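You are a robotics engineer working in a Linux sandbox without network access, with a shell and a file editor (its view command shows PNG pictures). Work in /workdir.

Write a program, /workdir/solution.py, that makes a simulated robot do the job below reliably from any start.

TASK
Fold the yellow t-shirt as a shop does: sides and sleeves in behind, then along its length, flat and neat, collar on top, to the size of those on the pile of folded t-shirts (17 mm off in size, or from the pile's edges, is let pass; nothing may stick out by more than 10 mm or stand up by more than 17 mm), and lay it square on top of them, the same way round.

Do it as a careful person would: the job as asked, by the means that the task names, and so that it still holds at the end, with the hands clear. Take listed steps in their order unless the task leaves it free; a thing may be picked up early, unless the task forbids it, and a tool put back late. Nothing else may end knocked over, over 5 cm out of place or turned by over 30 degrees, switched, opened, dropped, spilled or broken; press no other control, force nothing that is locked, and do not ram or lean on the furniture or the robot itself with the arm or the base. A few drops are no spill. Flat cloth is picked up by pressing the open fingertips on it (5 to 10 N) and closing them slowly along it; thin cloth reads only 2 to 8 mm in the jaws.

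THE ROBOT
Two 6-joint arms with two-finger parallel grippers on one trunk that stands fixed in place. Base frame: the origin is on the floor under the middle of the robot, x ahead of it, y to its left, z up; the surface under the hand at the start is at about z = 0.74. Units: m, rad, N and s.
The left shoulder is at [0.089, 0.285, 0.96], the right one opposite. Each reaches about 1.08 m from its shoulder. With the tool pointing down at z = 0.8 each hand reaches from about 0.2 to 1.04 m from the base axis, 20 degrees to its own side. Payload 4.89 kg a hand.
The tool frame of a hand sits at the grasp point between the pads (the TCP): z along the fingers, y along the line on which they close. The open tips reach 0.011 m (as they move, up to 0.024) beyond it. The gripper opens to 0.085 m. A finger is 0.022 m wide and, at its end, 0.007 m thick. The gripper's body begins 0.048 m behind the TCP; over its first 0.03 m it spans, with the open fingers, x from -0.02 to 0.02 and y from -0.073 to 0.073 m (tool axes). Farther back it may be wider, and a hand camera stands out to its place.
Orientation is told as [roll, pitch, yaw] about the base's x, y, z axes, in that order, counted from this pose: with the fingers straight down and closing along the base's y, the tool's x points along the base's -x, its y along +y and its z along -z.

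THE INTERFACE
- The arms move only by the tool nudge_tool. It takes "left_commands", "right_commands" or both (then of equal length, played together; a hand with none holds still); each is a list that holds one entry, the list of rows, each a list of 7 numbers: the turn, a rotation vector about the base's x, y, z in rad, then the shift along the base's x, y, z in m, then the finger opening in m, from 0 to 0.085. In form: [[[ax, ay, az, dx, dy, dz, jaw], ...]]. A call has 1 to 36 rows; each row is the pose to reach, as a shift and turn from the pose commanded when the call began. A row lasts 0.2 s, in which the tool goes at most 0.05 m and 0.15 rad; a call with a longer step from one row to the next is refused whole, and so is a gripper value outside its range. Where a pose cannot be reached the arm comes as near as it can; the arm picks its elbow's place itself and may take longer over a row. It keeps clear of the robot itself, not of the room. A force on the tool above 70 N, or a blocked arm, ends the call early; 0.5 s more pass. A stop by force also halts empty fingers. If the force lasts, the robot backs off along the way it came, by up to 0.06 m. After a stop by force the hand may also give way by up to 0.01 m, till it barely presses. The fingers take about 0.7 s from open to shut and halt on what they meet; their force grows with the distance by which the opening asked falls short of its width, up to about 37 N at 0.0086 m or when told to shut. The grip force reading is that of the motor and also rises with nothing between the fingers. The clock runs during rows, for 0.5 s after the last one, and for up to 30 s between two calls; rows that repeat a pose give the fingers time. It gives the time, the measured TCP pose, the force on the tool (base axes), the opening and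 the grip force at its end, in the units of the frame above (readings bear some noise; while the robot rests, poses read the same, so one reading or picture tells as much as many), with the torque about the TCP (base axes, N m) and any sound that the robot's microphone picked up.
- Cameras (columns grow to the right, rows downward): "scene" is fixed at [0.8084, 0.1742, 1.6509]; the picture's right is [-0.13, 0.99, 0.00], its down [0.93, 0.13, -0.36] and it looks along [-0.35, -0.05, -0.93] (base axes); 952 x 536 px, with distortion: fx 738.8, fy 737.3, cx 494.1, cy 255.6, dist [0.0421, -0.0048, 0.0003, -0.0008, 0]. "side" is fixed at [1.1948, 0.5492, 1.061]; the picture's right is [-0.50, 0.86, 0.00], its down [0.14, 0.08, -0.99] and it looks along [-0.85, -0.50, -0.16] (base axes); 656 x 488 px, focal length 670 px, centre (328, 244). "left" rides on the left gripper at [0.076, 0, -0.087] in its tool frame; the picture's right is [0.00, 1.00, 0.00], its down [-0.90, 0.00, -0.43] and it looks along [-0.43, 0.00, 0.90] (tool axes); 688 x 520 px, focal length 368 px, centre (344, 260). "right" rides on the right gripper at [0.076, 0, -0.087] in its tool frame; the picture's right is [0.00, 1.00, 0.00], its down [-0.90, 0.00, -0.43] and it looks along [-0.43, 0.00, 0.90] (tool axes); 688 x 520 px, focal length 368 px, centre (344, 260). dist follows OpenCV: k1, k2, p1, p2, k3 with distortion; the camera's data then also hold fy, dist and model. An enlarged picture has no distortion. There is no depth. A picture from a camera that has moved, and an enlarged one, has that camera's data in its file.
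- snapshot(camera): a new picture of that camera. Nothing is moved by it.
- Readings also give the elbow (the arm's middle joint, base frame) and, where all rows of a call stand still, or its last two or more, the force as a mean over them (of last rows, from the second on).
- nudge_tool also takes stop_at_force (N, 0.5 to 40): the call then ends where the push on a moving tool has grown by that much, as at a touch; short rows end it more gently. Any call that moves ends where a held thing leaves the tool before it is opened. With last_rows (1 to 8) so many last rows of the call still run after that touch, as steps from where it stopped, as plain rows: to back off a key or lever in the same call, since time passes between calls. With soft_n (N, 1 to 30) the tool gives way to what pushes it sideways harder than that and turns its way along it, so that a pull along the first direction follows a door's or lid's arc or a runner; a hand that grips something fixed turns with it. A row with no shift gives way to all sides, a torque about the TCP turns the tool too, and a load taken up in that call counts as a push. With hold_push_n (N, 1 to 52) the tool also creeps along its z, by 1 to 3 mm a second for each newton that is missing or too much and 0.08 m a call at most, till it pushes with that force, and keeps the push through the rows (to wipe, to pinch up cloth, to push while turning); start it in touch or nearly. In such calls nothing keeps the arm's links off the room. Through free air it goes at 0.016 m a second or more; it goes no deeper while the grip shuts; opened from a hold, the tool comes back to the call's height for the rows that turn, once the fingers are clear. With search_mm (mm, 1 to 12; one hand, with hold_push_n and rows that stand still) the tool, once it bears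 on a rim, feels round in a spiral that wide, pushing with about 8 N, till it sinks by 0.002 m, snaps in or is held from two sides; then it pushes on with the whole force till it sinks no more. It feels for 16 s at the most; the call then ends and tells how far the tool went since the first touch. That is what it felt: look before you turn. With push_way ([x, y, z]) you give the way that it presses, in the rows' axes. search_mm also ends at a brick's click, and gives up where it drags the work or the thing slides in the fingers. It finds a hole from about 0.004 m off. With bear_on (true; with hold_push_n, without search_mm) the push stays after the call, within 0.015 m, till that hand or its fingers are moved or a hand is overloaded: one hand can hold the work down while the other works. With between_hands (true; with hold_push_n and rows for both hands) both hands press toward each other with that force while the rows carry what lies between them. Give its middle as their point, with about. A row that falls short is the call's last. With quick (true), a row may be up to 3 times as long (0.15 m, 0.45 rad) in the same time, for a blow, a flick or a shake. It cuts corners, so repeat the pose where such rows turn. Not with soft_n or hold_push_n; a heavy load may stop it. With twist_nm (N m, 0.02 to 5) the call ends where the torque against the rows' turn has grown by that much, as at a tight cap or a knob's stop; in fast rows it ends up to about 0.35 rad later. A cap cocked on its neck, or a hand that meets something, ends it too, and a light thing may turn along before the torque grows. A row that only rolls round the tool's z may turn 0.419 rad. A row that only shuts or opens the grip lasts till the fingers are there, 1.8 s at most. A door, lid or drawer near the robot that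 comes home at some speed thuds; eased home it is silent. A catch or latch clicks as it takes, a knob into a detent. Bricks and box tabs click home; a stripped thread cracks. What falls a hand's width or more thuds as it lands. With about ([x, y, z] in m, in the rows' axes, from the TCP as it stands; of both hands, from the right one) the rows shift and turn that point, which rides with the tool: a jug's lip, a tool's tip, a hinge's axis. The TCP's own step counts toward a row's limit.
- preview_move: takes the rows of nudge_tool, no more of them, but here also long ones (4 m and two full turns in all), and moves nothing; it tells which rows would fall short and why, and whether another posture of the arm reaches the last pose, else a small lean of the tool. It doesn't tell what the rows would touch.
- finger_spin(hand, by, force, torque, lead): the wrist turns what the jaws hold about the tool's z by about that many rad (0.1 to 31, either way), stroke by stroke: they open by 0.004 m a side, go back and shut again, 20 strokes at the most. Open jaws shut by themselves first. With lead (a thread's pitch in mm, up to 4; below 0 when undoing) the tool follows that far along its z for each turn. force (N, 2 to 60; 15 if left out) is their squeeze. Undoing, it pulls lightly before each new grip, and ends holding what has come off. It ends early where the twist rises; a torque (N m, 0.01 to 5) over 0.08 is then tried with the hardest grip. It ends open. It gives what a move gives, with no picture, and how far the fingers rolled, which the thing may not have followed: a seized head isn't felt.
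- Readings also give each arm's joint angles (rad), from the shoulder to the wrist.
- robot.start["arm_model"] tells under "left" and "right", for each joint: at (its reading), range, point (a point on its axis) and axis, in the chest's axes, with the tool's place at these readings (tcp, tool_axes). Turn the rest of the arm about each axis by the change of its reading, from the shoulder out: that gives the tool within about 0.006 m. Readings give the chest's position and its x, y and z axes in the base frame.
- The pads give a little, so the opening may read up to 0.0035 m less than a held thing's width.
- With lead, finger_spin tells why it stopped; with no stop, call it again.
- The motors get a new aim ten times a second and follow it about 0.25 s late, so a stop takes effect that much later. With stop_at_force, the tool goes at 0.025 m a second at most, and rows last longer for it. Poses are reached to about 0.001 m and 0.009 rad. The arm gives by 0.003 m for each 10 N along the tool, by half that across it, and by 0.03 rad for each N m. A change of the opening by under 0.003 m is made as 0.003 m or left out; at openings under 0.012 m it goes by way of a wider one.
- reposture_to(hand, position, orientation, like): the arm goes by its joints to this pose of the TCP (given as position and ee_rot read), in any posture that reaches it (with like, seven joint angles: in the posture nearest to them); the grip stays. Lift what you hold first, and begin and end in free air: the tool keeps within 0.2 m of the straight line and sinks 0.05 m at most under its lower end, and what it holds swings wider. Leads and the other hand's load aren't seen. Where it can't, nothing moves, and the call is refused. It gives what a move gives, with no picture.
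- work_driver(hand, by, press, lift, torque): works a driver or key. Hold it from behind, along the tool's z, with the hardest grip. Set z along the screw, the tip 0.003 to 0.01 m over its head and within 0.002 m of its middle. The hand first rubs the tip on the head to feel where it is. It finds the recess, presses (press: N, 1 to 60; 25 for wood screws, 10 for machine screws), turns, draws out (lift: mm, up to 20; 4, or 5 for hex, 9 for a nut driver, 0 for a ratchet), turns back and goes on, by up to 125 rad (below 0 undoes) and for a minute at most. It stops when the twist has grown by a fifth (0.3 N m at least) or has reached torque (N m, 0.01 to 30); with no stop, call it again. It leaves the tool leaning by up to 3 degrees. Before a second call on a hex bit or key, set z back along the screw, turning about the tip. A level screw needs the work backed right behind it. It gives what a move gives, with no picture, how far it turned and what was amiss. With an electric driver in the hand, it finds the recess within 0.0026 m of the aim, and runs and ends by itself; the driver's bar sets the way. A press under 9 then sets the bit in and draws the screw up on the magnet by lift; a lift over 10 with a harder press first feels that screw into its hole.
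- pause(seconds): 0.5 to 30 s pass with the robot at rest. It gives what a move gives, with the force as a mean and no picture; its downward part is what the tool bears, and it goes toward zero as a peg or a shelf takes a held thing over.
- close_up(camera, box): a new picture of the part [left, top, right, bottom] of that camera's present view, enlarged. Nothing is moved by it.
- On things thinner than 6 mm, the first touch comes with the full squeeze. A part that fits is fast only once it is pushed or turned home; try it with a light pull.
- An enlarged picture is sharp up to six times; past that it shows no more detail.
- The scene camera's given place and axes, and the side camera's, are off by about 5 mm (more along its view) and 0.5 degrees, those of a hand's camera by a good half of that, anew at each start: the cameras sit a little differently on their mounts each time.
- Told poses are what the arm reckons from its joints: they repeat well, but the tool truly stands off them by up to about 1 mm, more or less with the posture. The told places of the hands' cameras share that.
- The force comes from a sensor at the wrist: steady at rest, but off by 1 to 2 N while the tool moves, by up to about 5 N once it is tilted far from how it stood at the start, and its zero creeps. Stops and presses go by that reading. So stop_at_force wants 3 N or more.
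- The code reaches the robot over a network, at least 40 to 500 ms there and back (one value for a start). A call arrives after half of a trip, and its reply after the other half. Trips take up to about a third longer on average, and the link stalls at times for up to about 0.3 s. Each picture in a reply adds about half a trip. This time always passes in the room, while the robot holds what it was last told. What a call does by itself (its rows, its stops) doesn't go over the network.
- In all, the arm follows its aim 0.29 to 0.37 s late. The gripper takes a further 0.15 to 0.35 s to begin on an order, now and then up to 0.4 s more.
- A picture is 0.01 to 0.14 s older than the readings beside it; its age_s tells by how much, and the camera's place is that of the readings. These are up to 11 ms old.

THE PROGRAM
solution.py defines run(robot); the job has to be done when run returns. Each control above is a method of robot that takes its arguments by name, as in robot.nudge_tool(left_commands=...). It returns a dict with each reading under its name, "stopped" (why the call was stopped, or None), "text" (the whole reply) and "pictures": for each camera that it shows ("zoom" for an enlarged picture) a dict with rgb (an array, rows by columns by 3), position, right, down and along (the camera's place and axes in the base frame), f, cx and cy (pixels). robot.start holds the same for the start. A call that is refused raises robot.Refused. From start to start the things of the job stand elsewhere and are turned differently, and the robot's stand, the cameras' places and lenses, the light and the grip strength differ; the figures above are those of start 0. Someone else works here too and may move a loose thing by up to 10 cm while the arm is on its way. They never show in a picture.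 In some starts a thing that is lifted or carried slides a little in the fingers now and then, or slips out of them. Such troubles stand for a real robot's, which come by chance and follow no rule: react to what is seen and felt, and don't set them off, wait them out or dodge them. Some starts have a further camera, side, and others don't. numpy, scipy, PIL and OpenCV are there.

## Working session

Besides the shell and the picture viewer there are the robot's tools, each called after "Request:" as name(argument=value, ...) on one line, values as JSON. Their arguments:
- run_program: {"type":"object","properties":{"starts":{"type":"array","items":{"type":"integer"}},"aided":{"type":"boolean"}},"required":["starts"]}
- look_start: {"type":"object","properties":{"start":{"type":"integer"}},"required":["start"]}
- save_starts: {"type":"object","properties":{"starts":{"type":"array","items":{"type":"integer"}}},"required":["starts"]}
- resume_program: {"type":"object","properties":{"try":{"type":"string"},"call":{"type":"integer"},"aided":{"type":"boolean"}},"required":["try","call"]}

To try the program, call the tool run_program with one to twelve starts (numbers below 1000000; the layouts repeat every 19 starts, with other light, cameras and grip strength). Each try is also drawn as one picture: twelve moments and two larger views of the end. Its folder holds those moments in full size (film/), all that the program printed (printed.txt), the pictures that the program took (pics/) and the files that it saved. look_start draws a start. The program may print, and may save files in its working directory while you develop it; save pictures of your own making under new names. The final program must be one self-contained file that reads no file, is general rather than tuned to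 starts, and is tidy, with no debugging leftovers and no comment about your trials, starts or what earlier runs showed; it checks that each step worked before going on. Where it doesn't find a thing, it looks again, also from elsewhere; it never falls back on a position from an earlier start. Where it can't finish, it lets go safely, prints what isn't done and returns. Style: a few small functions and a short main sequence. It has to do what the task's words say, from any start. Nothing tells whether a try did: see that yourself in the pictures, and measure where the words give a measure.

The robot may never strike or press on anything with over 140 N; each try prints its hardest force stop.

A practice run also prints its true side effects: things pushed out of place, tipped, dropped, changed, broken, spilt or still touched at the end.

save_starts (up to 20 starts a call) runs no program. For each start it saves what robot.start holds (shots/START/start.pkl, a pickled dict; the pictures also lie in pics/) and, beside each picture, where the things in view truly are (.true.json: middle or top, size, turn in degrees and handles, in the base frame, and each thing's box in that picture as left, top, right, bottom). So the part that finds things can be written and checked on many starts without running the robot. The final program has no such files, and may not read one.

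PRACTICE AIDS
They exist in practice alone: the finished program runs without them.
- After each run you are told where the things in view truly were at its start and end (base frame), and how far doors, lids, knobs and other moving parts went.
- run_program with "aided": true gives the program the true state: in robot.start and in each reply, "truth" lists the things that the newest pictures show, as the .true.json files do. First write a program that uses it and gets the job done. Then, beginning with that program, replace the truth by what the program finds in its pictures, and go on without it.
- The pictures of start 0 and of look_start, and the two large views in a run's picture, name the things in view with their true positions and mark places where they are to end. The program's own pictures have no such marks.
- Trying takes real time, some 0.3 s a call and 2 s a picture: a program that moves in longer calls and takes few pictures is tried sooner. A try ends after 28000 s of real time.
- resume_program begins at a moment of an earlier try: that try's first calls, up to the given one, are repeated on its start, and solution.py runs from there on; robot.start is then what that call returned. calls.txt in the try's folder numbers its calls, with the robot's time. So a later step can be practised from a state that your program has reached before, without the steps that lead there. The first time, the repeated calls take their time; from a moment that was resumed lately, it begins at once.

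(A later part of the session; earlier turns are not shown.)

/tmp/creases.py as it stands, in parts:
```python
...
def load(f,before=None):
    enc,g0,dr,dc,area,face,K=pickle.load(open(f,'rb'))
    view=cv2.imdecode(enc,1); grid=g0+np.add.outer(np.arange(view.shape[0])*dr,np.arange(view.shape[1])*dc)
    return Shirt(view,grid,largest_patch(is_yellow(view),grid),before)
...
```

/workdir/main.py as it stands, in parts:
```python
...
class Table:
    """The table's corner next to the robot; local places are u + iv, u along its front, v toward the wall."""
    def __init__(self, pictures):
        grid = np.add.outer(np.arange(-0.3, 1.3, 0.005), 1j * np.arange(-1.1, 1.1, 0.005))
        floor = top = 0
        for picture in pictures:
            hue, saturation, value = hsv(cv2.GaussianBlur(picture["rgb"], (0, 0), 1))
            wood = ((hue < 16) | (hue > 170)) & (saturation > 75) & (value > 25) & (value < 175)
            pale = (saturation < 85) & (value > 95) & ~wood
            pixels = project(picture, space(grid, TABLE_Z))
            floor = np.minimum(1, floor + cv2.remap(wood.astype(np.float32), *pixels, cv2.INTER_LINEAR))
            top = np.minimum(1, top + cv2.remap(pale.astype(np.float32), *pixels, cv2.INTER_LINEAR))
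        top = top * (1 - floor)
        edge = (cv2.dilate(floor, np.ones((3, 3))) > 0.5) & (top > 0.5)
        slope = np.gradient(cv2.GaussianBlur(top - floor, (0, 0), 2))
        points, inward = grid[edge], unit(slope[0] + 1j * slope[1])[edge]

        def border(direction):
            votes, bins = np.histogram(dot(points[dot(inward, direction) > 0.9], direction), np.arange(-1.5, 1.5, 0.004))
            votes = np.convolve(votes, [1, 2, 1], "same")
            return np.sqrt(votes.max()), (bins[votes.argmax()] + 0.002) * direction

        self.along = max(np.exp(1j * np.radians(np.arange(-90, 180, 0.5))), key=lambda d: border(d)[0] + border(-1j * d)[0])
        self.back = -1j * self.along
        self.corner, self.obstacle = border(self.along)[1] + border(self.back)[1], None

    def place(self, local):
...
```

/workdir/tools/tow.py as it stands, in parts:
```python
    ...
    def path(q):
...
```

```bash
cd /workdir; for s in 66 57 60; do echo == $s; grep -v "^\[\|   K \|WHY\|MARKS\|PINCH\|PILES\|RELIEF\|BOX lined\|BOX onpile\|begin" runs/045_start$s/log.txt | cut -c4-125 | uniq; done; tail -12 runs/045_start66/log.txt | cut -c1-220
```

```text
== 66
PRINT Not done: the pile is not to be seen
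== 57
PILE (0.934+0.265j) local (0.666+0.271j) yaw -136.8 size 0.229 0.187 h 0.032
SHIRT area 0.035 up False score 98 uneven 18.94 collar 0.54 at (0.35+0.24j) dir 61
PLAN cost 0.01 end (0.42+0.31j) forward 25 grips {'left': ((0.368+0.134j), [0.61, 0.01, -0.05]), 'right': ((0.269+0.337j),
SHIRT area 0.102 up True score 212 uneven 9.80 collar 0.73 at (0.32+0.27j) dir 162
PLAN cost 4.58 end (0.4+0.31j) forward 25 grips {'left': ((0.174+0.162j), [-1.0, 0.04, 0.03]), 'right': ((0.284+0.486j), [
SHIRT area 0.141 up False score 263 uneven 0.71 collar 0.57 at (0.28+0.26j) dir 28
FOLD cost 0.6 {'l': 0.09, 'r': 0.6}
SHIRT area 0.109 up False score 163 uneven 3.91 collar 0.58 at (0.27+0.3j) dir 27
FOLD cost 2.9 {'r': 0.18, 'l': 0.6}
SHIRT area 0.076 up False score 98 uneven 8.21 collar 0.49 at (0.28+0.26j) dir 32
BOX strip 0.434 x 0.184 extent [-0.219 -0.097  0.096] top 0.784 local (0.28+0.261j)
FOLD cost 0.4 {'l': 0.6, 'r': 0.66}
BOX bundle 0.222 x 0.187 extent [-0.112 -0.095  0.096] top 0.779 local (0.137+0.195j)
PILE (0.934+0.265j) local (0.666+0.271j) yaw -137.1 size 0.229 0.187 h 0.032
PILE (0.933+0.265j) local (0.665+0.271j) yaw -137.1 size 0.227 0.186 h 0.034
DEPOT [0.425+0.262j 0.415+0.552j] 0.29
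SLIDE [0.15+0.2j  0.42+0.54j] 2.08 4 {'right': 'lean 0.15'}
PILE (0.934+0.265j) local (0.666+0.271j) yaw -137.0 size 0.229 0.187 h 0.032
SLIDE [0.65+0.27j 0.41+0.26j] 0.0 16 {'left': 'lean 0.00'}
PILE (0.762+0.102j) local (0.429+0.264j) yaw -137.0 size 0.228 0.187 h 0.032
TOW from (289-9j) turn -1.4
RESULT off (-4.4+2j) turn 1.8 misfit 8 square True up 9 []
TRUE middle,neck on blue [-16. +2.j  87.+12.j] blue [0.758, 0.099] -137.0
RESULT off (-4.3+1.7j) turn 1.6 misfit 8 square True up 8 []
TRUE middle,neck on blue [-16. +1.j  87.+12.j] blue [0.758, 0.099] -137.0
RESULT off (-4.4+1.7j) turn 1.7 misfit 8 square True up 8 []
TRUE middle,neck on blue [-15. +2.j  88.+12.j] blue [0.758, 0.099] -137.0
RESULT off (-4.6+1.5j) turn 1.7 misfit 8 square True up 8 []
TRUE middle,neck on blue [-16. +1.j  88.+12.j] blue [0.758, 0.099] -137.0
RESULT off (-4.4+1.5j) turn 1.6 misfit 8 square True up 8 []
TRUE middle,neck on blue [-16. +2.j  88.+12.j] blue [0.758, 0.099] -137.0
SHOVEL [0.3 +0.26j 0.54+0.27j]
RESULT off (-4.7+4.1j) turn 3.3 misfit 11 square True up 12 []
TRUE middle,neck on blue [-15. +6.j  88.+18.j] blue [0.928, 0.26] -135.0
STACKED []
== 60
PILE (0.972+0.316j) local (0.733+0.218j) yaw -143.9 size 0.230 0.190 h 0.030
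SHIRT area 0.035 up False score 100 uneven 18.94 collar 0.53 at (0.4+0.18j) dir 75
PLAN cost 0.00 end (0.44+0.33j) forward 35 grips {'left': ((0.44+0.086j), [0.34, -0.0, -0.05]), 'right': ((0.295+0.26j), [
SHIRT area 0.103 up True score 227 uneven 9.58 collar 0.86 at (0.35+0.27j) dir 172
PLAN cost 5.24 end (0.4+0.31j) forward 30 grips {'left': ((0.229+0.136j), [-1.18, 0.05, 0.02]), 'right': ((0.277+0.472j), 
SHIRT area 0.139 up False score 259 uneven 0.52 collar 0.81 at (0.3+0.25j) dir 33
FOLD cost 0.8 {'l': 0.06, 'r': 0.6}
SHIRT area 0.108 up False score 159 uneven 3.78 collar 0.63 at (0.27+0.28j) dir 32
FOLD cost 2.2 {'r': 0.24, 'l': 0.6}
SHIRT area 0.076 up False score 100 uneven 8.23 collar 0.65 at (0.29+0.25j) dir 27
BOX strip 0.431 x 0.185 extent [-0.222 -0.097  0.096] top 0.772 local (0.291+0.249j)
FOLD cost 0.2 {'l': 0.6, 'r': 0.6}
BOX bundle 0.214 x 0.183 extent [-0.109 -0.096  0.094] top 0.781 local (0.168+0.173j)
PILE (0.972+0.316j) local (0.733+0.218j) yaw -144.1 size 0.230 0.190 h 0.030
PILE (0.972+0.316j) local (0.733+0.218j) yaw -144.3 size 0.230 0.190 h 0.030
DEPOT [0.457+0.172j 0.407+0.478j] 0.31
SLIDE [0.18+0.18j 0.41+0.46j] 1.97 4 {'right': 'lean 0.06'}
PILE (0.973+0.316j) local (0.733+0.218j) yaw -144.4 size 0.231 0.191 h 0.028
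SLIDE [0.71+0.21j 0.44+0.17j] 0.0 16 {'left': 'lean 0.01'}
PILE (0.748+0.154j) local (0.46+0.174j) yaw -145.1 size 0.231 0.189 h 0.028
TOW from (314-6j) turn -0.9
RESULT off (-5.6+6j) turn 1.4 misfit 13 square True up 9 []
TRUE middle,neck on blue [-13.+7.j  85.+6.j] blue [0.747, 0.152] -145.0
SLIDE [0.47+0.15j 0.46+0.16j] -0.0 4 {'left': 'lean 0.00'}
RESULT off (-3.6+4.9j) turn 1.0 misfit 11 square True up 9 []
TRUE middle,neck on blue [-12.+5.j  88.+3.j] blue [0.747, 0.152] -145.0
RESULT off (-4+4.9j) turn 0.8 misfit 10 square True up 9 []
TRUE middle,neck on blue [-12.+5.j  88.+3.j] blue [0.747, 0.152] -145.0
RESULT off (-3.9+4.8j) turn 0.9 misfit 10 square True up 8 []
TRUE middle,neck on blue [-12.+5.j  88.+3.j] blue [0.747, 0.152] -145.0
RESULT off (-3.2+5j) turn 0.9 misfit 10 square True up 8 []
TRUE middle,neck on blue [-12.+6.j  89.+3.j] blue [0.747, 0.152] -145.0
SHOVEL [0.33+0.15j 0.61+0.2j ]
RESULT off (-1.6+2.1j) turn 2.0 misfit 8 square True up 8 []
TRUE middle,neck on blue [-11.+11.j  89. +7.j] blue [0.964, 0.31] -143.0
STACKED []
      K [[0.591, -0.543, 0.741], [0.657, -0.53, 0.741], [0.698, -0.522, 0.745], [0.512, -0.566, 0.741]] n [0.712, -0.567, 0.741] top 0.813 open 0.24 c [0.603, -0.528, 0.766]
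[3 t=5.2 w=8] travel<survey<find_pile | l [0.4062, 0.6568, 1.0838] F[-0.4, -0.2, 0.6] j0.0851 | r [0.9813, -0.5404, 1.1613] F[0.9, -1.0, -1.4] j0.0851 
[4] snapshot {'camera': 'right'} survey<find_pile<see_pile
      K [[0.591, -0.543, 0.741], [0.657, -0.53, 0.741], [0.698, -0.522, 0.745], [0.512, -0.566, 0.741]] n [0.712, -0.567, 0.741] top 0.813 open 0.24 c [0.603, -0.528, 0.766]
[5 t=6.6 w=12] travel<survey<find_pile | l [0.4062, 0.6568, 1.0839] F[-0.1, -0.4, 0.5] j0.0851 | r [0.9776, -0.5423, 1.1581] F[1.0, -0.4, -2.1] j0.0851 
[6] snapshot {'camera': 'right'} survey<find_pile<see_pile
      K [[0.591, -0.543, 0.741], [0.657, -0.53, 0.741], [0.698, -0.522, 0.745], [0.512, -0.566, 0.741]] n [0.712, -0.567, 0.741] top 0.813 open 0.24 c [0.603, -0.528, 0.766]
[7 t=8.1 w=15] travel<survey<find_pile | l [0.4062, 0.6569, 1.0838] F[-0.3, 0.0, 0.2] j0.0851 | r [0.9815, -0.5403, 1.1607] F[2.0, -1.1, -1.8] j0.0851 
[8] snapshot {'camera': 'right'} survey<find_pile<see_pile
      K [[0.591, -0.543, 0.741], [0.657, -0.53, 0.741], [0.698, -0.522, 0.745], [0.512, -0.566, 0.741]] n [0.712, -0.567, 0.741] top 0.813 open 0.24 c [0.603, -0.528, 0.766]
   PRINT Not done: the pile is not to be seen
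[9 t=11.6 w=19] travel | l [0.4061, 0.6567, 1.0839] F[-0.1, -0.6, 0.5] j0.0851 | r [0.4066, -0.6564, 1.0843] F[-0.1, -0.3, -0.6] j0.0851 
```

```bash
cd /workdir; for s in 61 62 65; do echo == $s; grep -v "^\[\|   K \|WHY\|MARKS\|PINCH\|PILES\|RELIEF\|BOX lined\|BOX onpile\|begin\|PILE (" runs/045_start$s/log.txt | sed 's/ grips.*//' | cut -c4-115 | uniq; done
```

```text
== 61
SHIRT area 0.035 up False score 92 uneven 18.94 collar 0.58 at (0.32+0.26j) dir 100
PLAN cost 0.29 end (0.26+0.39j) forward 70
SHIRT area 0.111 up False score 142 uneven 9.05 collar 0.62 at (0.22+0.26j) dir -39
PLAN cost 0.74 end (0.26+0.39j) forward 70
SHIRT area 0.100 up False score 133 uneven 8.15 collar 0.00 at (0.24+0.3j) dir 2
PLAN cost 0.14 end (0.4+0.29j) forward 15
SHIRT area 0.089 up False score 206 uneven 12.58 collar 0.80 at (0.3+0.25j) dir -127
PLAN cost 5.65 end (0.38+0.29j) forward 20
SHIRT area 0.133 up False score 274 uneven 0.99 collar 0.91 at (0.25+0.25j) dir 19
FOLD cost 0.5 {'l': 0.06, 'r': 0.6}
SHIRT area 0.104 up False score 208 uneven 3.86 collar 0.65 at (0.24+0.28j) dir 19
FOLD cost 3.5 {'r': 0.37, 'l': 0.59}
SHIRT area 0.070 up False score 106 uneven 8.57 collar 0.62 at (0.26+0.24j) dir 19
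BOX strip 0.410 x 0.175 extent [-0.21  -0.091  0.1  ] top 0.779 local (0.259+0.238j)
FOLD cost 2.1 {'l': 0.6, 'r': 0.6}
BOX bundle 0.222 x 0.179 extent [-0.113 -0.098  0.093] top 0.782 local (0.102+0.175j)
DEPOT [0.352+0.287j 0.405+0.551j] 0.27
SLIDE [0.12+0.18j 0.4 +0.54j] 2.12 4 {'right': 'lean 0.23'}
SLIDE [0.61+0.24j 0.33+0.29j] 0.0 16 {'left': 'lean 0.00'}
PRINT Setback: stopped in row 3 (left hand): the held thing left the tool; the commanded pose is now the measure
DEPOT [0.335+0.295j 0.39 +0.559j] 0.27
SLIDE [0.59+0.24j 0.32+0.3j ] 0.0 16 {'left': 'lean 0.00'}
TOW from (252+5j) turn -0.4
RESULT off (-3.1-5j) turn 0.1 misfit 10 square True up 10 []
TRUE middle,neck on blue [ -8. -2.j 107.-12.j] blue [0.749, -0.017] -124.0
RESULT off (-3.1-6j) turn 0.2 misfit 10 square True up 9 []
TRUE middle,neck on blue [ -8. -2.j 106.-13.j] blue [0.749, -0.017] -124.0
RESULT off (-3.1-6j) turn -0.1 misfit 10 square True up 6 []
TRUE middle,neck on blue [ -8. -2.j 107.-14.j] blue [0.749, -0.017] -124.0
SHOVEL [0.21+0.33j 0.51+0.26j]
RESULT off (-3.2-7.7j) turn 3.0 misfit 16 square True up 7 []
TRUE middle,neck on blue [ -7.+4.j 108.-9.j] blue [0.902, 0.227] -121.0
STACKED []
== 62
SHIRT area 0.034 up False score 97 uneven 18.94 collar 0.58 at (0.41+0.25j) dir 84
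PLAN cost 1.70 end (0.5+0.27j) forward -6
SHIRT area 0.097 up True score 191 uneven 10.13 collar 0.65 at (0.39+0.28j) dir 127
PLAN cost 14.02 end (0.44+0.29j) forward 10
SHIRT area 0.137 up False score 271 uneven 0.34 collar 0.80 at (0.33+0.26j) dir 11
FOLD cost 5.0 {'r': 0.06, 'l': -0.05}
SHIRT area 0.105 up False score 170 uneven 3.96 collar 0.59 at (0.32+0.3j) dir 10
NO OPTION of 0
FOLD cost 0.0 {'r': 0.07}
SHIRT area 0.076 up False score 96 uneven 6.39 collar 0.51 at (0.31+0.27j) dir 12
FOLD cost 0.0 {'r': 0.57}
SHIRT area 0.067 up False score 94 uneven 8.96 collar 0.52 at (0.33+0.25j) dir 13
BOX strip 0.424 x 0.161 extent [-0.219 -0.102  0.086] top 0.786 local (0.33+0.253j)
NO OPTION of 0
PLACE 5.2 (0.3+0.15j)
SLIDE [0.33+0.25j 0.3 +0.13j] 0.0 4 {'right': 'lean 0.00'}
FOLD cost 8.2 {'l': -0.35, 'r': -0.35}
PRINT Setback: a pinch came up empty
NO OPTION of 1024
PLACE 4.9 (0.36+0.12j)
SLIDE [0.3 +0.16j 0.37+0.11j] 0.0 4 {'right': 'lean 0.00'}
NO OPTION of 1024
PLACE 8.2 (0.32+0.18j)
SLIDE [0.36+0.12j 0.31+0.19j] 0.0 4 {'right': 'lean 0.00'}
NO OPTION of 1024
PLACE 8.3 (0.32+0.15j)
SLIDE [0.31+0.18j 0.32+0.13j] 0.0 4 {'right': 'lean 0.00'}
FOLD cost 8.0 {'l': -0.35, 'r': -0.35}
BOX bundle 0.226 x 0.178 extent [-0.115 -0.092  0.091] top 0.795 local (0.139+0.211j)
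DEPOT [0.685+0.177j 0.551+0.457j] 0.31
SLIDE [0.15+0.2j  0.56+0.44j] 0.67 4 {'right': 'lean 0.00'}
TOW from (313+3j) turn -0.6
RESULT off (1.6-1.9j) turn 2.1 misfit 14 square True up 24 ['has a part that stands up']
TRUE middle,neck on blue [-10. +4.j 114.+14.j] blue [0.92, -0.391] 153.0
RESULT off (1.1-1j) turn 1.8 misfit 12 square True up 15 []
TRUE middle,neck on blue [-10. +4.j 113.+15.j] blue [0.92, -0.391] 153.0
RESULT off (1.8-0.7j) turn 1.9 misfit 12 square True up 10 []
TRUE middle,neck on blue [-10. +4.j 113.+15.j] blue [0.92, -0.391] 153.0
RESULT off (1.2-1.9j) turn 1.9 misfit 12 square True up 12 []
TRUE middle,neck on blue [-10. +4.j 113.+15.j] blue [0.92, -0.391] 153.0
RESULT off (2-2.1j) turn 1.9 misfit 12 square True up 12 []
TRUE middle,neck on blue [-10. +4.j 114.+14.j] blue [0.92, -0.391] 153.0
STACKED []
== 65
SHIRT area 0.036 up False score 99 uneven 18.94 collar 0.55 at (0.37+0.25j) dir 44
PLAN cost 4.87 end (0.42+0.23j) forward 10
SHIRT area 0.097 up True score 200 uneven 11.52 collar 0.78 at (0.3+0.21j) dir 143
PLAN cost 14.26 end (0.42+0.27j) forward 5
SHIRT area 0.137 up False score 222 uneven 1.41 collar 0.49 at (0.29+0.26j) dir 2
PLAN cost 20.00 end (0.12+0.25j) forward 170
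NOROOM let_go<lay_out<spread ({'left': {'span': 0.665, 'roll': 1.43, 'wall': 0.563, 'table': 0.05}, 'right': {'s
PRINT Setback: no room for a move
SHIRT area 0.143 up True score 276 uneven 1.04 collar 0.92 at (0.25+0.23j) dir 167
PLAN cost 16.80 end (0.44+0.25j) forward 0
PRINT Setback: a hand fell short of its aim
SHIRT area 0.045 up False score 143 uneven 18.94 collar 0.56 at (0.14+0.25j) dir 167
PLAN cost 0.88 end (0.48+0.27j) forward -5
PRINT Setback: a hand fell short of its aim
SHIRT area 0.052 up False score 136 uneven 11.31 collar 0.72 at (0.16+0.3j) dir 143
PLAN cost 4.87 end (0.52+0.25j) forward 0
PRINT Setback: a pinch came up empty
SHIRT area 0.053 up False score 136 uneven 12.15 collar 0.51 at (0.16+0.3j) dir -160
PLAN cost 5.50 end (0.06+0.25j) forward -180
SHIRT area 0.103 up False score 255 uneven 11.03 collar 0.94 at (0.19+0.26j) dir 41
SHIRT area 0.103 up False score 257 uneven 11.07 collar 0.94 at (0.19+0.26j) dir 41
SHIRT area 0.103 up False score 255 uneven 11.03 collar 0.94 at (0.19+0.26j) dir 41
PLAN cost 1.11 end (0.48+0.27j) forward 0
SHIRT area 0.100 up False score 268 uneven 11.17 collar 0.93 at (0.35+0.27j) dir 143
PLAN cost 14.57 end (0.42+0.25j) forward 5
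SHIRT area 0.137 up False score 282 uneven 1.09 collar 0.91 at (0.28+0.23j) dir 5
FOLD cost 7.1 {'r': 0.5, 'l': -0.35}
SHIRT area 0.108 up False score 180 uneven 3.89 collar 0.61 at (0.27+0.27j) dir 4
NO OPTION of 0
FOLD cost 0.0 {'r': 0.28}
SHIRT area 0.081 up False score 108 uneven 7.12 collar 0.71 at (0.26+0.23j) dir 6
FOLD cost 0.2 {'r': 0.6}
SHIRT area 0.078 up False score 105 uneven 7.33 collar 0.71 at (0.26+0.23j) dir 6
FOLD cost 0.0 {'r': 0.41}
SHIRT area 0.078 up False score 105 uneven 7.35 collar 0.72 at (0.26+0.23j) dir 6
BOX strip 0.447 x 0.183 extent [-0.227 -0.103  0.094] top 0.779 local (0.27+0.231j)
NO OPTION of 0
PLACE 6.2 (0.26+0.09j)
SLIDE [0.27+0.23j 0.26+0.07j] 0.0 4 {'right': 'lean 0.00'}
PLACE 6.0 (0.34+0.15j)
SLIDE [0.26+0.1j  0.35+0.16j] 0.0 4 {'right': 'lean 0.00'}
FOLD cost 5.1 {'l': -0.02, 'r': 0.6}
PRINT Setback: a hand fell short of its aim
SHIRT area 0.041 up True score 96 uneven 18.94 collar 0.55 at (0.16+0.15j) dir 80
PLAN cost 4.36 end (0.44+0.23j) forward 5
SHIRT area 0.086 up False score 125 uneven 18.94 collar 0.60 at (0.32+0.19j) dir 135
PLAN cost 2.60 end (0.46+0.25j) forward 5
NOROOM travel<pinch<lay_out ({'left': {'span': 0.784, 'roll': 2.32, 'wall': 0.463, 'table': 0.05}, 'right': {'sp
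PRINT Setback: no room for a move
SHIRT area 0.086 up False score 125 uneven 18.94 collar 0.60 at (0.32+0.19j) dir 135
PLAN cost 3.25 end (0.42+0.25j) forward 20
NOROOM travel<pinch<lay_out ({'left': {'span': 0.784, 'roll': 0.78, 'wall': 0.485, 'table': 0.05}, 'right': {'sp
PRINT Setback: no room for a move
SHIRT area 0.086 up False score 126 uneven 18.94 collar 0.60 at (0.32+0.19j) dir 135
PLAN cost 1.15 end (0.44+0.27j) forward 5
SHIRT area 0.084 up False score 122 uneven 10.55 collar 0.45 at (0.35+0.26j) dir 145
PLAN cost 1.32 end (0.48+0.27j) forward -5
SHIRT area 0.108 up True score 217 uneven 9.27 collar 0.68 at (0.38+0.27j) dir 136
PLAN cost 15.39 end (0.42+0.27j) forward 5
SHIRT area 0.141 up False score 257 uneven 0.83 collar 0.50 at (0.29+0.26j) dir 7
FOLD cost 3.2 {'r': 0.2, 'l': -0.12}
SHIRT area 0.108 up False score 159 uneven 3.70 collar 0.55 at (0.28+0.3j) dir 6
PRINT Setback: the t-shirt has shifted
SHIRT area 0.108 up False score 151 uneven 3.74 collar 0.50 at (0.28+0.3j) dir 3
SHIRT area 0.108 up False score 152 uneven 3.75 collar 0.49 at (0.28+0.3j) dir 2
SHIRT area 0.108 up False score 151 uneven 3.72 collar 0.50 at (0.28+0.3j) dir 3
SHIRT area 0.108 up False score 153 uneven 3.73 collar 0.49 at (0.28+0.3j) dir 2
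SLIDE [0.28+0.3j  0.22+0.22j] -0.52 4 {'right': 'lean 0.00'}
SHIRT area 0.094 up False score 143 uneven 5.03 collar 0.67 at (0.23+0.25j) dir 32
SLIDE [0.23+0.25j 0.22+0.22j] -0.52 4 {'right': 'lean 0.00'}
SHIRT area 0.085 up False score 153 uneven 18.94 collar 0.55 at (0.22+0.23j) dir -76
PLAN cost 1.24 end (0.44+0.27j) forward 5
SHIRT area 0.086 up False score 122 uneven 13.88 collar 0.00 at (0.38+0.28j) dir 82
PLAN cost 1.95 end (0.42+0.27j) forward 10
SHIRT area 0.092 up False score 104 uneven 8.85 collar 0.49 at (0.32+0.26j) dir -127
PLAN cost 1.47 end (0.42+0.27j) forward 5
NOROOM lay_out<spread<make_bundle ({'left': {'span': 0.797, 'roll': 0.36, 'wall': 0.611, 'table': 0.05}, 'right'
PRINT Setback: no room for a move
SHIRT area 0.092 up False score 104 uneven 18.94 collar 0.48 at (0.32+0.26j) dir 2
PLAN cost 1.79 end (0.42+0.27j) forward 10
SHIRT area 0.100 up True score 176 uneven 9.45 collar 0.89 at (0.31+0.23j) dir 138
PLAN cost 15.37 end (0.44+0.25j) forward 0
SHIRT area 0.136 up False score 226 uneven 1.18 collar 0.49 at (0.31+0.26j) dir 6
SHIRT area 0.136 up False score 223 uneven 1.16 collar 0.53 at (0.31+0.26j) dir 6
PLAN cost 13.51 end (0.12+0.25j) forward 165
NOROOM let_go<lay_out<spread ({'left': {'span': 0.721, 'roll': 1.35, 'wall': 0.558, 'table': 0.05}, 'right': {'s
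PRINT Setback: no room for a move
SHIRT area 0.148 up True score 258 uneven 1.27 collar 0.94 at (0.24+0.21j) dir 164
PLAN cost 0.75 end (0.42+0.27j) forward 5
SHIRT area 0.112 up False score 126 uneven 3.68 collar 0.55 at (0.29+0.26j) dir -89
PLAN cost 0.89 end (0.42+0.27j) forward 5
SHIRT area 0.093 up False score 232 uneven 11.86 collar 0.93 at (0.31+0.25j) dir 145
PLAN cost 11.78 end (0.42+0.27j) forward 5
SHIRT area 0.121 up False score 121 uneven 8.12 collar 0.36 at (0.29+0.27j) dir 145
PLAN cost 1.09 end (0.42+0.27j) forward 5
PRINT Not done: the t-shirt does not come to lie flat
```

```bash
cd /workdir; ls runs/045_start66/pics | head -20; python3 - <<'EOF'
import cv2,glob,numpy as np
f=sorted(glob.glob('/workdir/runs/045_start66/pics/*.png')); ims=[cv2.resize(cv2.imread(x),(516,390)) for x in f][:8]
print([x.split('/')[-1] for x in f])
ims+= [np.zeros_like(ims[0])]*(8-len(ims))
cv2.imwrite('/workdir/viz/a.jpg',np.vstack([np.hstack(ims[:4]),np.hstack(ims[4:])]))
EOF
```

```text
000_left.json
000_left.png
000_right.json
000_right.png
000_scene.json
000_scene.png
000_side.json
000_side.png
002_right.json
002_right.png
005_right.json
005_right.png
007_right.json
007_right.png
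009_right.json
009_right.png
['000_left.png', '000_right.png', '000_scene.png', '000_side.png', '002_right.png', '005_right.png', '007_right.png', '009_right.png']
```

View /workdir/viz/a.jpg

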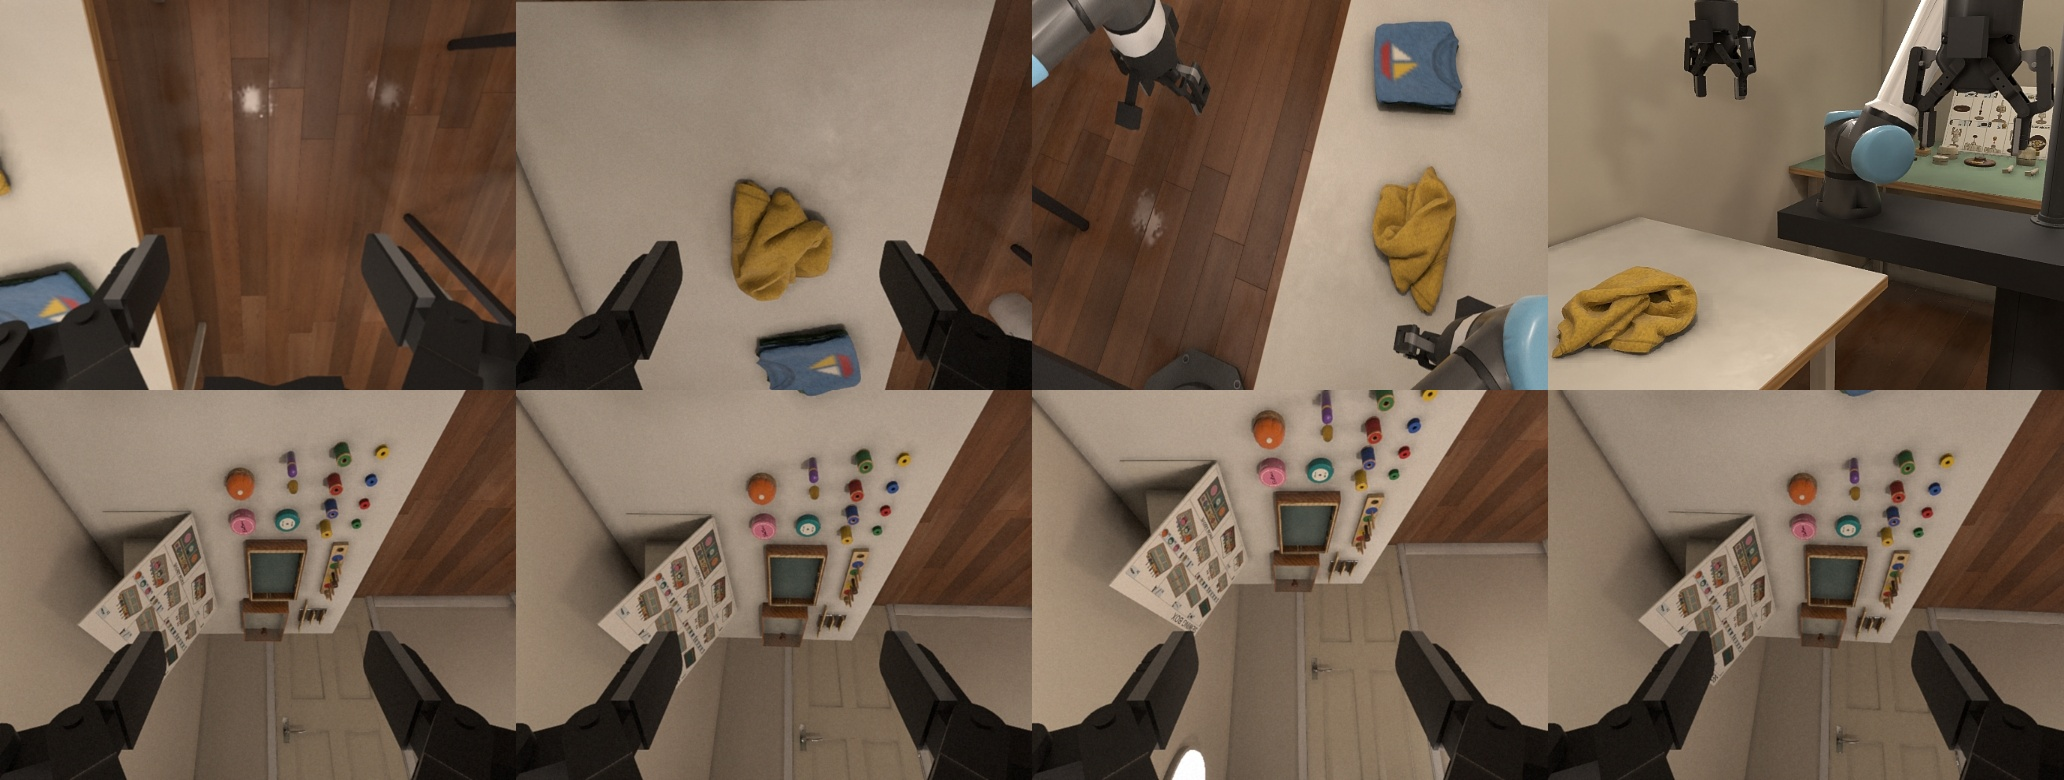

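Request:
save_starts(starts=[57,58,59,60,61,62,63,64,65,66,67,68,69,70,71,72,73,74,75,81])

```text
shots/57: start.pkl, pics/000_scene.true.json, pics/000_right.true.json, pics/000_left.true.json, pics/000_side.true.json
shots/58: start.pkl, pics/000_scene.true.json, pics/000_right.true.json, pics/000_left.true.json, pics/000_side.true.json
shots/59: start.pkl, pics/000_scene.true.json, pics/000_right.true.json, pics/000_left.true.json, pics/000_side.true.json
shots/60: start.pkl, pics/000_scene.true.json, pics/000_right.true.json, pics/000_left.true.json, pics/000_side.true.json
shots/61: start.pkl, pics/000_scene.true.json, pics/000_right.true.json, pics/000_left.true.json, pics/000_side.true.json
shots/62: start.pkl, pics/000_scene.true.json, pics/000_right.true.json, pics/000_left.true.json, pics/000_side.true.json
shots/63: start.pkl, pics/000_scene.true.json, pics/000_right.true.json, pics/000_left.true.json, pics/000_side.true.json
shots/64: start.pkl, pics/000_scene.true.json, pics/000_right.true.json, pics/000_left.true.json, pics/000_side.true.json
shots/65: start.pkl, pics/000_scene.true.json, pics/000_right.true.json, pics/000_left.true.json, pics/000_side.true.json
shots/66: start.pkl, pics/000_scene.true.json, pics/000_right.true.json, pics/000_left.true.json, pics/000_side.true.json
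shots/67: start.pkl, pics/000_scene.true.json, pics/000_right.true.json, pics/000_left.true.json, pics/000_side.true.json
shots/68: start.pkl, pics/000_scene.true.json, pics/000_right.true.json, pics/000_left.true.json, pics/000_side.true.json
shots/69: start.pkl, pics/000_scene.true.json, pics/000_right.true.json, pics/000_left.true.json, pics/000_side.true.json
shots/70: start.pkl, pics/000_scene.true.json, pics/000_right.true.json, pics/000_left.true.json, pics/000_side.true.json
shots/71: start.pkl, pics/000_scene.true.json, pics/000_right.true.json, pics/000_left.true.json, pics/000_side.true.json
shots/72: start.pkl, pics/000_scene.true.json, pics/000_right.true.json, pics/000_left.true.json, pics/000_side.true.json
shots/73: start.pkl, pics/000_scene.true.json, pics/000_right.true.json, pics/000_left.true.json, pics/000_side.true.json
shots/74: start.pkl, pics/000_scene.true.json, pics/000_right.true.json, pics/000_left.true.json, pics/000_side.true.json
shots/75: start.pkl, pics/000_scene.true.json, pics/000_right.true.json, pics/000_left.true.json, pics/000_side.true.json
shots/81: start.pkl, pics/000_scene.true.json, pics/000_right.true.json, pics/000_left.true.json, pics/000_side.true.json
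```

Request:
save_starts(starts=[82,83,84,85,94,100,101,102,103,104,113,119,120,121,122,123,132,95,96,97])

```text
shots/82: start.pkl, pics/000_scene.true.json, pics/000_right.true.json, pics/000_left.true.json, pics/000_side.true.json
shots/83: start.pkl, pics/000_scene.true.json, pics/000_right.true.json, pics/000_left.true.json, pics/000_side.true.json
shots/84: start.pkl, pics/000_scene.true.json, pics/000_right.true.json, pics/000_left.true.json, pics/000_side.true.json
shots/85: start.pkl, pics/000_scene.true.json, pics/000_right.true.json, pics/000_left.true.json, pics/000_side.true.json
shots/94: start.pkl, pics/000_scene.true.json, pics/000_right.true.json, pics/000_left.true.json, pics/000_side.true.json
shots/100: start.pkl, pics/000_scene.true.json, pics/000_right.true.json, pics/000_left.true.json, pics/000_side.true.json
shots/101: start.pkl, pics/000_scene.true.json, pics/000_right.true.json, pics/000_left.true.json, pics/000_side.true.json
shots/102: start.pkl, pics/000_scene.true.json, pics/000_right.true.json, pics/000_left.true.json, pics/000_side.true.json
shots/103: start.pkl, pics/000_scene.true.json, pics/000_right.true.json, pics/000_left.true.json, pics/000_side.true.json
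shots/104: start.pkl, pics/000_scene.true.json, pics/000_right.true.json, pics/000_left.true.json, pics/000_side.true.json
shots/113: start.pkl, pics/000_scene.true.json, pics/000_right.true.json, pics/000_left.true.json, pics/000_side.true.json
shots/119: start.pkl, pics/000_scene.true.json, pics/000_right.true.json, pics/000_left.true.json, pics/000_side.true.json
shots/120: start.pkl, pics/000_scene.true.json, pics/000_right.true.json, pics/000_left.true.json, pics/000_side.true.json
shots/121: start.pkl, pics/000_scene.true.json, pics/000_right.true.json, pics/000_left.true.json, pics/000_side.true.json
shots/122: start.pkl, pics/000_scene.true.json, pics/000_right.true.json, pics/000_left.true.json, pics/000_side.true.json
shots/123: start.pkl, pics/000_scene.true.json, pics/000_right.true.json, pics/000_left.true.json, pics/000_side.true.json
shots/132: start.pkl, pics/000_scene.true.json, pics/000_right.true.json, pics/000_left.true.json, pics/000_side.true.json
shots/95: start.pkl, pics/000_scene.true.json, pics/000_right.true.json, pics/000_left.true.json, pics/000_side.true.json
shots/96: start.pkl, pics/000_scene.true.json, pics/000_right.true.json, pics/000_left.true.json, pics/000_side.true.json
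shots/97: start.pkl, pics/000_scene.true.json, pics/000_right.true.json, pics/000_left.true.json, pics/000_side.true.json
```

```bash
cd /workdir; cat > /tmp/tabs.py <<'EOF'
import sys,pickle,glob; sys.path[:0]=['/workdir']
import numpy as np
from main import *
R={}
for f in glob.glob('/workdir/shots/*/start.pkl'):
    st=int(f.split('/')[-2]); s=pickle.load(open(f,'rb')); t=Table([s['pictures'][c] for c in ('scene','left','right')])
    R.setdefault(st%19,[]).append((st,t,s))
for k in sorted(R):
    print(k,' | '.join('%d: %.3f %.3f %.0f'%(st,t.corner.real,t.corner.imag,np.degrees(np.angle(t.along))) for st,t,s in sorted(R[k],key=lambda x:x[0])))
for st,t,s in sorted(R[9],key=lambda x:x[0]): print(st,s['left_position'],s['left_ee_rot'],s['right_position'],s['right_ee_rot'],np.round(s['pictures']['scene']['position'],2),np.round(s['pictures']['scene']['along'],2),s['pictures']['scene']['rgb'].shape,s['pictures']['right']['rgb'].shape,s['pictures']['right']['f'])
EOF
python3 /tmp/tabs.py
```

```text
0 0: 0.272 -0.014 45 | 57: 0.272 -0.014 45 | 95: 0.277 -0.011 44
1 1: 0.305 -0.042 45 | 58: 0.311 -0.054 45 | 96: 0.305 -0.048 45
2 2: 0.274 -0.017 45 | 59: 0.286 -0.023 45 | 97: 0.269 -0.011 45
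3 3: 0.312 -0.045 46 | 60: 0.300 -0.048 45
4 4: 0.311 -0.039 44 | 61: 0.305 -0.048 45
5 5: 0.226 -0.206 0 | 62: 0.244 -0.208 -0 | 81: 0.224 -0.208 0 | 100: 0.230 -0.202 0 | 119: 0.230 -0.206 0
6 6: 0.230 0.050 0 | 63: 0.230 0.050 0 | 82: 0.414 0.050 -90 | 101: 0.234 0.050 0 | 120: 0.234 0.050 0
7 7: 0.234 -0.046 0 | 64: 0.238 -0.050 0 | 83: 0.238 -0.050 0 | 102: 0.234 -0.050 0 | 121: 1.214 -0.054 -90
8 8: 0.286 -0.250 0 | 65: 0.278 -0.262 0 | 84: 0.274 -0.250 0 | 103: 0.268 -0.260 0 | 122: 0.286 -0.246 0
9 9: 0.234 -0.254 0 | 66: 0.774 -0.262 0 | 85: 0.250 -0.250 0 | 104: 0.910 -0.250 -90 | 123: 0.726 -0.254 -90
10 10: 0.277 0.000 44 | 67: 0.269 -0.011 45
11 11: 0.339 -0.082 45 | 68: 0.342 -0.077 44
12 12: 0.339 -0.082 45 | 69: 0.348 -0.085 45
13 13: 0.339 -0.082 45 | 70: 0.342 -0.085 45
14 14: 0.204 0.069 44 | 71: 0.201 0.057 45
15 15: 0.280 -0.023 45 | 72: 0.283 -0.012 46
16 16: 0.354 -0.079 45 | 73: 0.354 -0.079 45
17 17: 0.346 -0.079 46 | 74: 0.342 -0.085 45
18 18: 0.286 -0.250 0 | 75: 0.286 -0.250 0 | 94: 0.288 -0.255 0 | 113: 0.286 -0.250 0 | 132: 0.278 -0.266 0
9 [0.5546, -0.0797, 1.0648] [0.0, 0.0, 0.0] [0.3662, -0.4937, 1.0462] [-0.004, 0.0, -0.002] [ 0.33 -0.16  1.66] [ 0.35 -0.14 -0.92] (536, 952, 3) (520, 688, 3) 367.5
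66 [0.5602, -0.0252, 1.0674] [0.0, 0.0, 0.0] [0.3775, -0.5247, 1.0834] [-0.002, 0.0, 0.0] [ 0.32 -0.34  1.69] [ 0.3   0.1  -0.95] (536, 952, 3) (520, 688, 3) 367.5
85 [0.5602, -0.0238, 1.063] [0.0, 0.0, 0.0] [0.4808, -0.6105, 1.0892] [0.0, 0.0, 0.0] [ 0.34 -0.19  1.69] [ 0.3  -0.07 -0.95] (536, 952, 3) (520, 688, 3) 367.5
104 [0.4724, -0.0447, 1.1048] [0.0, 0.0, 0.002] [0.5099, -0.5514, 1.0969] [0.0, -0.001, 0.0] [ 0.22 -0.26  1.63] [ 0.46 -0.05 -0.89] (536, 952, 3) (520, 688, 3) 367.5
123 [0.5554, -0.0739, 1.0449] [0.0, 0.0, 0.0] [0.4777, -0.6274, 1.0669] [-0.002, -0.002, 0.0] [ 0.32 -0.3   1.67] [ 0.3   0.03 -0.95] (536, 952, 3) (520, 688, 3) 367.5
```

```bash
cd /workdir; python3 - <<'EOF'
s=open('main.py').read()
s=s.replace("np.arange(-90, 180, 0.5)","np.arange(-40, 130, 0.5)")
s=s.replace("""        self.corner, self.obstacle = border(self.along)[1] + border(self.back)[1], None
""","""        support, offsets = zip(border(self.along), border(self.back))
        self.corner, self.support, self.obstacle = sum(offsets), min(support), None
""")
open('main.py','w').write(s)
EOF
sed -i "s/'%d: %.3f %.3f %.0f'%(st,t.corner.real,t.corner.imag,np.degrees(np.angle(t.along)))/'%d: %.2f %.0f s%.1f'%(st,t.corner.real,np.degrees(np.angle(t.along)),t.support)/; \$d" /tmp/tabs.py; python3 /tmp/tabs.py
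```

```text
0 0: 0.27 45 s16.8 | 57: 0.27 45 s8.3 | 95: 0.28 44 s14.2
1 1: 0.31 45 s13.5 | 58: 0.31 45 s10.4 | 96: 0.31 45 s17.1
2 2: 0.27 45 s11.9 | 59: 0.29 45 s11.6 | 97: 0.27 45 s11.0
3 3: 0.31 46 s11.7 | 60: 0.30 45 s9.1
4 4: 0.31 44 s15.1 | 61: 0.31 45 s12.0
5 5: 0.23 0 s10.9 | 62: 0.24 -0 s8.2 | 81: 0.22 0 s10.1 | 100: 0.23 0 s12.2 | 119: 0.23 0 s9.7
6 6: 0.23 0 s8.5 | 63: 0.23 0 s9.6 | 82: 0.39 0 s3.6 | 101: 0.23 0 s4.0 | 120: 0.23 0 s7.6
7 7: 0.23 0 s4.9 | 64: 0.24 0 s11.7 | 83: 0.24 0 s10.7 | 102: 0.23 0 s9.5 | 121: 0.77 0 s3.3
8 8: 0.29 0 s14.7 | 65: 0.28 0 s15.2 | 84: 0.27 0 s13.2 | 103: 0.27 0 s11.2 | 122: 0.29 0 s12.2
9 9: 0.23 0 s13.0 | 66: 0.77 0 s5.5 | 85: 0.25 0 s9.5 | 104: 0.75 0 s2.8 | 123: 1.01 0 s3.2
10 10: 0.28 44 s14.8 | 67: 0.27 45 s14.5
11 11: 0.34 45 s15.8 | 68: 0.34 44 s13.2
12 12: 0.34 45 s16.0 | 69: 0.35 45 s13.3
13 13: 0.34 45 s14.6 | 70: 0.34 45 s13.1
14 14: 0.20 44 s10.4 | 71: 0.20 45 s15.1
15 15: 0.28 45 s13.3 | 72: 0.28 46 s13.0
16 16: 0.35 45 s12.9 | 73: 0.35 45 s12.5
17 17: 0.35 46 s16.6 | 74: 0.34 45 s14.1
18 18: 0.29 0 s12.0 | 75: 0.29 0 s12.6 | 94: 0.29 0 s11.3 | 113: 0.29 0 s13.3 | 132: 0.28 0 s11.0
```

```bash
cd /workdir; grep -n -B3 -A1 "fell short" runs/045_start65/log.txt | cut -c1-260; grep "NOROOM" runs/045_start65/log.txt | cut -c1-520
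```

```text
78-[49 t=128.7 w=934] pinch<lay_out<spread | l [0.3568, -0.369, 0.7668] F[0.6, -0.1, 3.6] j0.0367 | r [0.4002, -0.6723, 0.7657] F[1.9, 0.9, 5.5] j0.0367 
79-[50 t=131.2 w=947] pinch<lay_out<spread | l [0.3741, -0.3757, 0.7683] F[-1.1, 0.0, 5.0] j0.0035 | r [0.4139, -0.6602, 0.7674] F[1.6, -1.5, 7.8] j0.0024 
80-[51 t=134.2 w=961] lay_out<spread<make_bundle | l [0.323, -0.3663, 1.1335] F[-0.1, -1.4, -0.8] j0.0035 | r [0.3248, -0.6588, 1.1352] F[2.1, -0.8, -1.5] j0.0024 
81:   PRINT Setback: a hand fell short of its aim
82-[52 t=136.8 w=976] put_down<recovering<spread | l [0.4274, -0.3665, 0.8232] F[-0.4, -0.6, -0.7] j0.0035 | r [0.4294, -0.6579, 0.8242] F[1.5, -0.1, -1.4] j0.0024 
--
98-[62 t=158.9 w=1015] pinch<lay_out<spread | l [0.4035, -0.3182, 0.767] F[0.5, 0.1, 8.7] j0.0347 | r [0.4362, -0.7319, 0.767] F[-1.0, 1.6, 12.5] j0.0347 
99-[63 t=161.4 w=1037] pinch<lay_out<spread | l [0.4107, -0.334, 0.7687] F[-1.3, 2.3, 10.8] j0.0028 | r [0.4323, -0.7167, 0.7689] F[1.4, -1.7, 14.1] j0.0018 
100-[64 t=164.2 w=1053] lay_out<spread<make_bundle | l [0.3574, -0.369, 1.1213] F[0.2, -0.2, -0.4] j0.0028 | r [0.3901, -0.7527, 1.1319] F[0.8, 2.1, -0.6] j0.0018 
101:   PRINT Setback: a hand fell short of its aim
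102-[65 t=166.5 w=1065] put_down<recovering<spread | l [0.4115, -0.3689, 0.8241] F[0.3, -0.2, 0.0] j0.0028 | r [0.4433, -0.7521, 0.8256] F[0.4, 0.6, -0.3] j0.001 
--
295-[189 t=469.3 w=2371] let_go<fold<fold_or_move | l [0.3699, -0.355, 0.7929] F[-0.5, -1.7, -0.1] j0.0203 | r [0.3749, -0.5067, 0.79] F[1.0, -3.3, -1.4] j0.0196 
296-[190 t=470.8 w=2380] let_go<fold<fold_or_move | l [0.3277, -0.3582, 0.8831] F[-0.5, -2.0, -1.2] j0.0203 | r [0.3327, -0.5103, 0.8794] F[1.2, -3.2, -0.1] j0.0196 
297-[191 t=471.8 w=2384] travel<survey<see_yellow | l [0.328, -0.3584, 0.913] F[-0.8, -1.3, -0.8] j0.0203 | r [0.3333, -0.5099, 0.9213] F[0.1, -2.7, -0.4] j0.0196 
298:   PRINT Setback: a hand fell short of its aim
299-[192 t=473.4 w=2385] travel<survey<find_pile | l [0.3332, -0.3568, 0.9178] F[12.9, 0.7, -11.2] j0.0823 | r [0.3329, -0.5099, 0.9308] F[1.6, -3.0, -0.9] j0.0847 
300:   PRINT Setback: a hand fell short of its aim
301-[193 t=478.9 w=2389] travel<survey<find_pile | l [0.4012, 0.6562, 1.0897] F[0.4, 0.0, -0.2] j0.0851 | r [0.4851, -0.5419, 1.1609] F[-1.7, -0.7, 0.7] j0.0847 
   NOROOM let_go<lay_out<spread ({'left': {'span': 0.665, 'roll': 1.43, 'wall': 0.563, 'table': 0.05}, 'right': {'span': 0.384, 'roll': 0.97, 'wall': 0.093, 'table': 0.05}}, 0.012, [2, 10, 26]) from {'left': [0.37, -0.35, 0.02, -2.45, 0.57, -0.49, 0.02], 'right': [0.43, -0.67, 0.02, -0.36, 0.37, 0.65, 0.02]} now 0.025 to {'left': [0.39, -0.36, 0.11, -2.45, 0.28, -0.24, 0.02], 'right': [0.44, -0.66, 0.11, -0.36, 0.18, 0.33, 0.02]}
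   NOROOM travel<pinch<lay_out ({'left': {'span': 0.784, 'roll': 2.32, 'wall': 0.463, 'table': 0.05}, 'right': {'span': 0.631, 'roll': 1.57, 'wall': 0.198, 'table': 0.05}}, 0.011, [22, 11, 23]) from {'left': [0.41, 0.66, 0.32, 0.6, 0.0, 0.0, 0.08], 'right': [0.5, -0.54, 0.4, 0.0, 0.2, 0.0, 0.08]} now 0.060 to {'left': [0.41, -0.4, 0.11, 1.3, 0.05, -0.01, 0.03], 'right': [0.74, -0.63, 0.11, 1.08, -0.04, 0.02, 0.03]}
   NOROOM travel<pinch<lay_out ({'left': {'span': 0.784, 'roll': 0.78, 'wall': 0.485, 'table': 0.05}, 'right': {'span': 0.629, 'roll': 1.48, 'wall': 0.198, 'table': 0.05}}, 0.011, [22, 11, 23]) from {'left': [0.41, 0.66, 0.32, 0.6, 0.0, 0.0, 0.08], 'right': [0.5, -0.54, 0.4, 0.0, 0.2, 0.0, 0.08]} now 0.060 to {'left': [0.41, -0.39, 0.11, -1.81, 0.05, -0.01, 0.03], 'right': [0.74, -0.63, 0.11, 0.99, -0.04, 0.03, 0.03]}
   NOROOM lay_out<spread<make_bundle ({'left': {'span': 0.797, 'roll': 0.36, 'wall': 0.611, 'table': 0.05}, 'right': {'span': 0.576, 'roll': 1.67, 'wall': 0.114, 'table': 0.05}}, 0.008, [11, 12, 21]) from {'left': [0.72, -0.32, 0.0, -0.74, 0.2, -0.25, 0.0], 'right': [0.65, -0.74, -0.0, 0.32, -0.02, 0.05, 0.0]} now 0.046 to {'left': [0.33, -0.28, 0.38, -0.66, 0.0, 0.0, 0.0], 'right': [0.29, -0.71, 0.38, 0.4, 0.0, 0.0, 0.0]}
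   NOROOM let_go<lay_out<spread ({'left': {'span': 0.721, 'roll': 1.35, 'wall': 0.558, 'table': 0.05}, 'right': {'span': 0.429, 'roll': 0.99, 'wall': 0.066, 'table': 0.05}}, 0.007, [1, 7, 26]) from {'left': [0.35, -0.32, 0.02, -2.38, 0.61, -0.44, 0.02], 'right': [0.45, -0.7, 0.02, -0.29, 0.31, 0.68, 0.02]} now 0.025 to {'left': [0.36, -0.34, 0.11, -2.38, 0.0, -0.0, 0.02], 'right': [0.46, -0.68, 0.11, -0.29, 0.0, 0.0, 0.02]}
```

```bash
cd /workdir; sed -n '51,53p;191,193p' runs/045_start65/calls.txt | cut -c1-300; ls runs/045_start65 | grep -v top | head; ls runs | grep ^028 | head -3; grep -h -i "short\|would" runs/028_*/log.txt runs/028_*/printed.txt 2>/dev/null | cut -c1-260 | sed 's/[0-9.]\+/N/g' | sort | uniq -c | sort -rn | head -12; ls tools
```

```text
51 134.2 s nudge_tool
52 136.8 s nudge_tool
53 138.3 s nudge_tool
191 471.8 s nudge_tool
192 473.4 s nudge_tool
193 478.9 s nudge_tool
calls.txt
film
film.png
log.txt
pics
printed.txt
solution.py
028_start27
028_start46
028_start8
__pycache__
base.py
chain.py
dataset.py
dev.py
exp.py
feas.py
fit.py
geo.py
grid.py
hooks.py
last.sh
layplan.py
main_v18.py
main_v22.py
main_v26.py
main_v27.py
main_v35.py
main_v38.py
main_v39.py
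main_v40.py
main_v42.py
main_v44.py
main_v45.py
main_v45pre.py
marks.py
mk.py
mock.py
mock2.py
mock3.py
mont.py
osheet.py
piles.json
piles.py
relief.py
sheet.py
sl.sh
sumlog.sh
t_fit.py
table.py
tables.pkl
tops.py
tow.py
```

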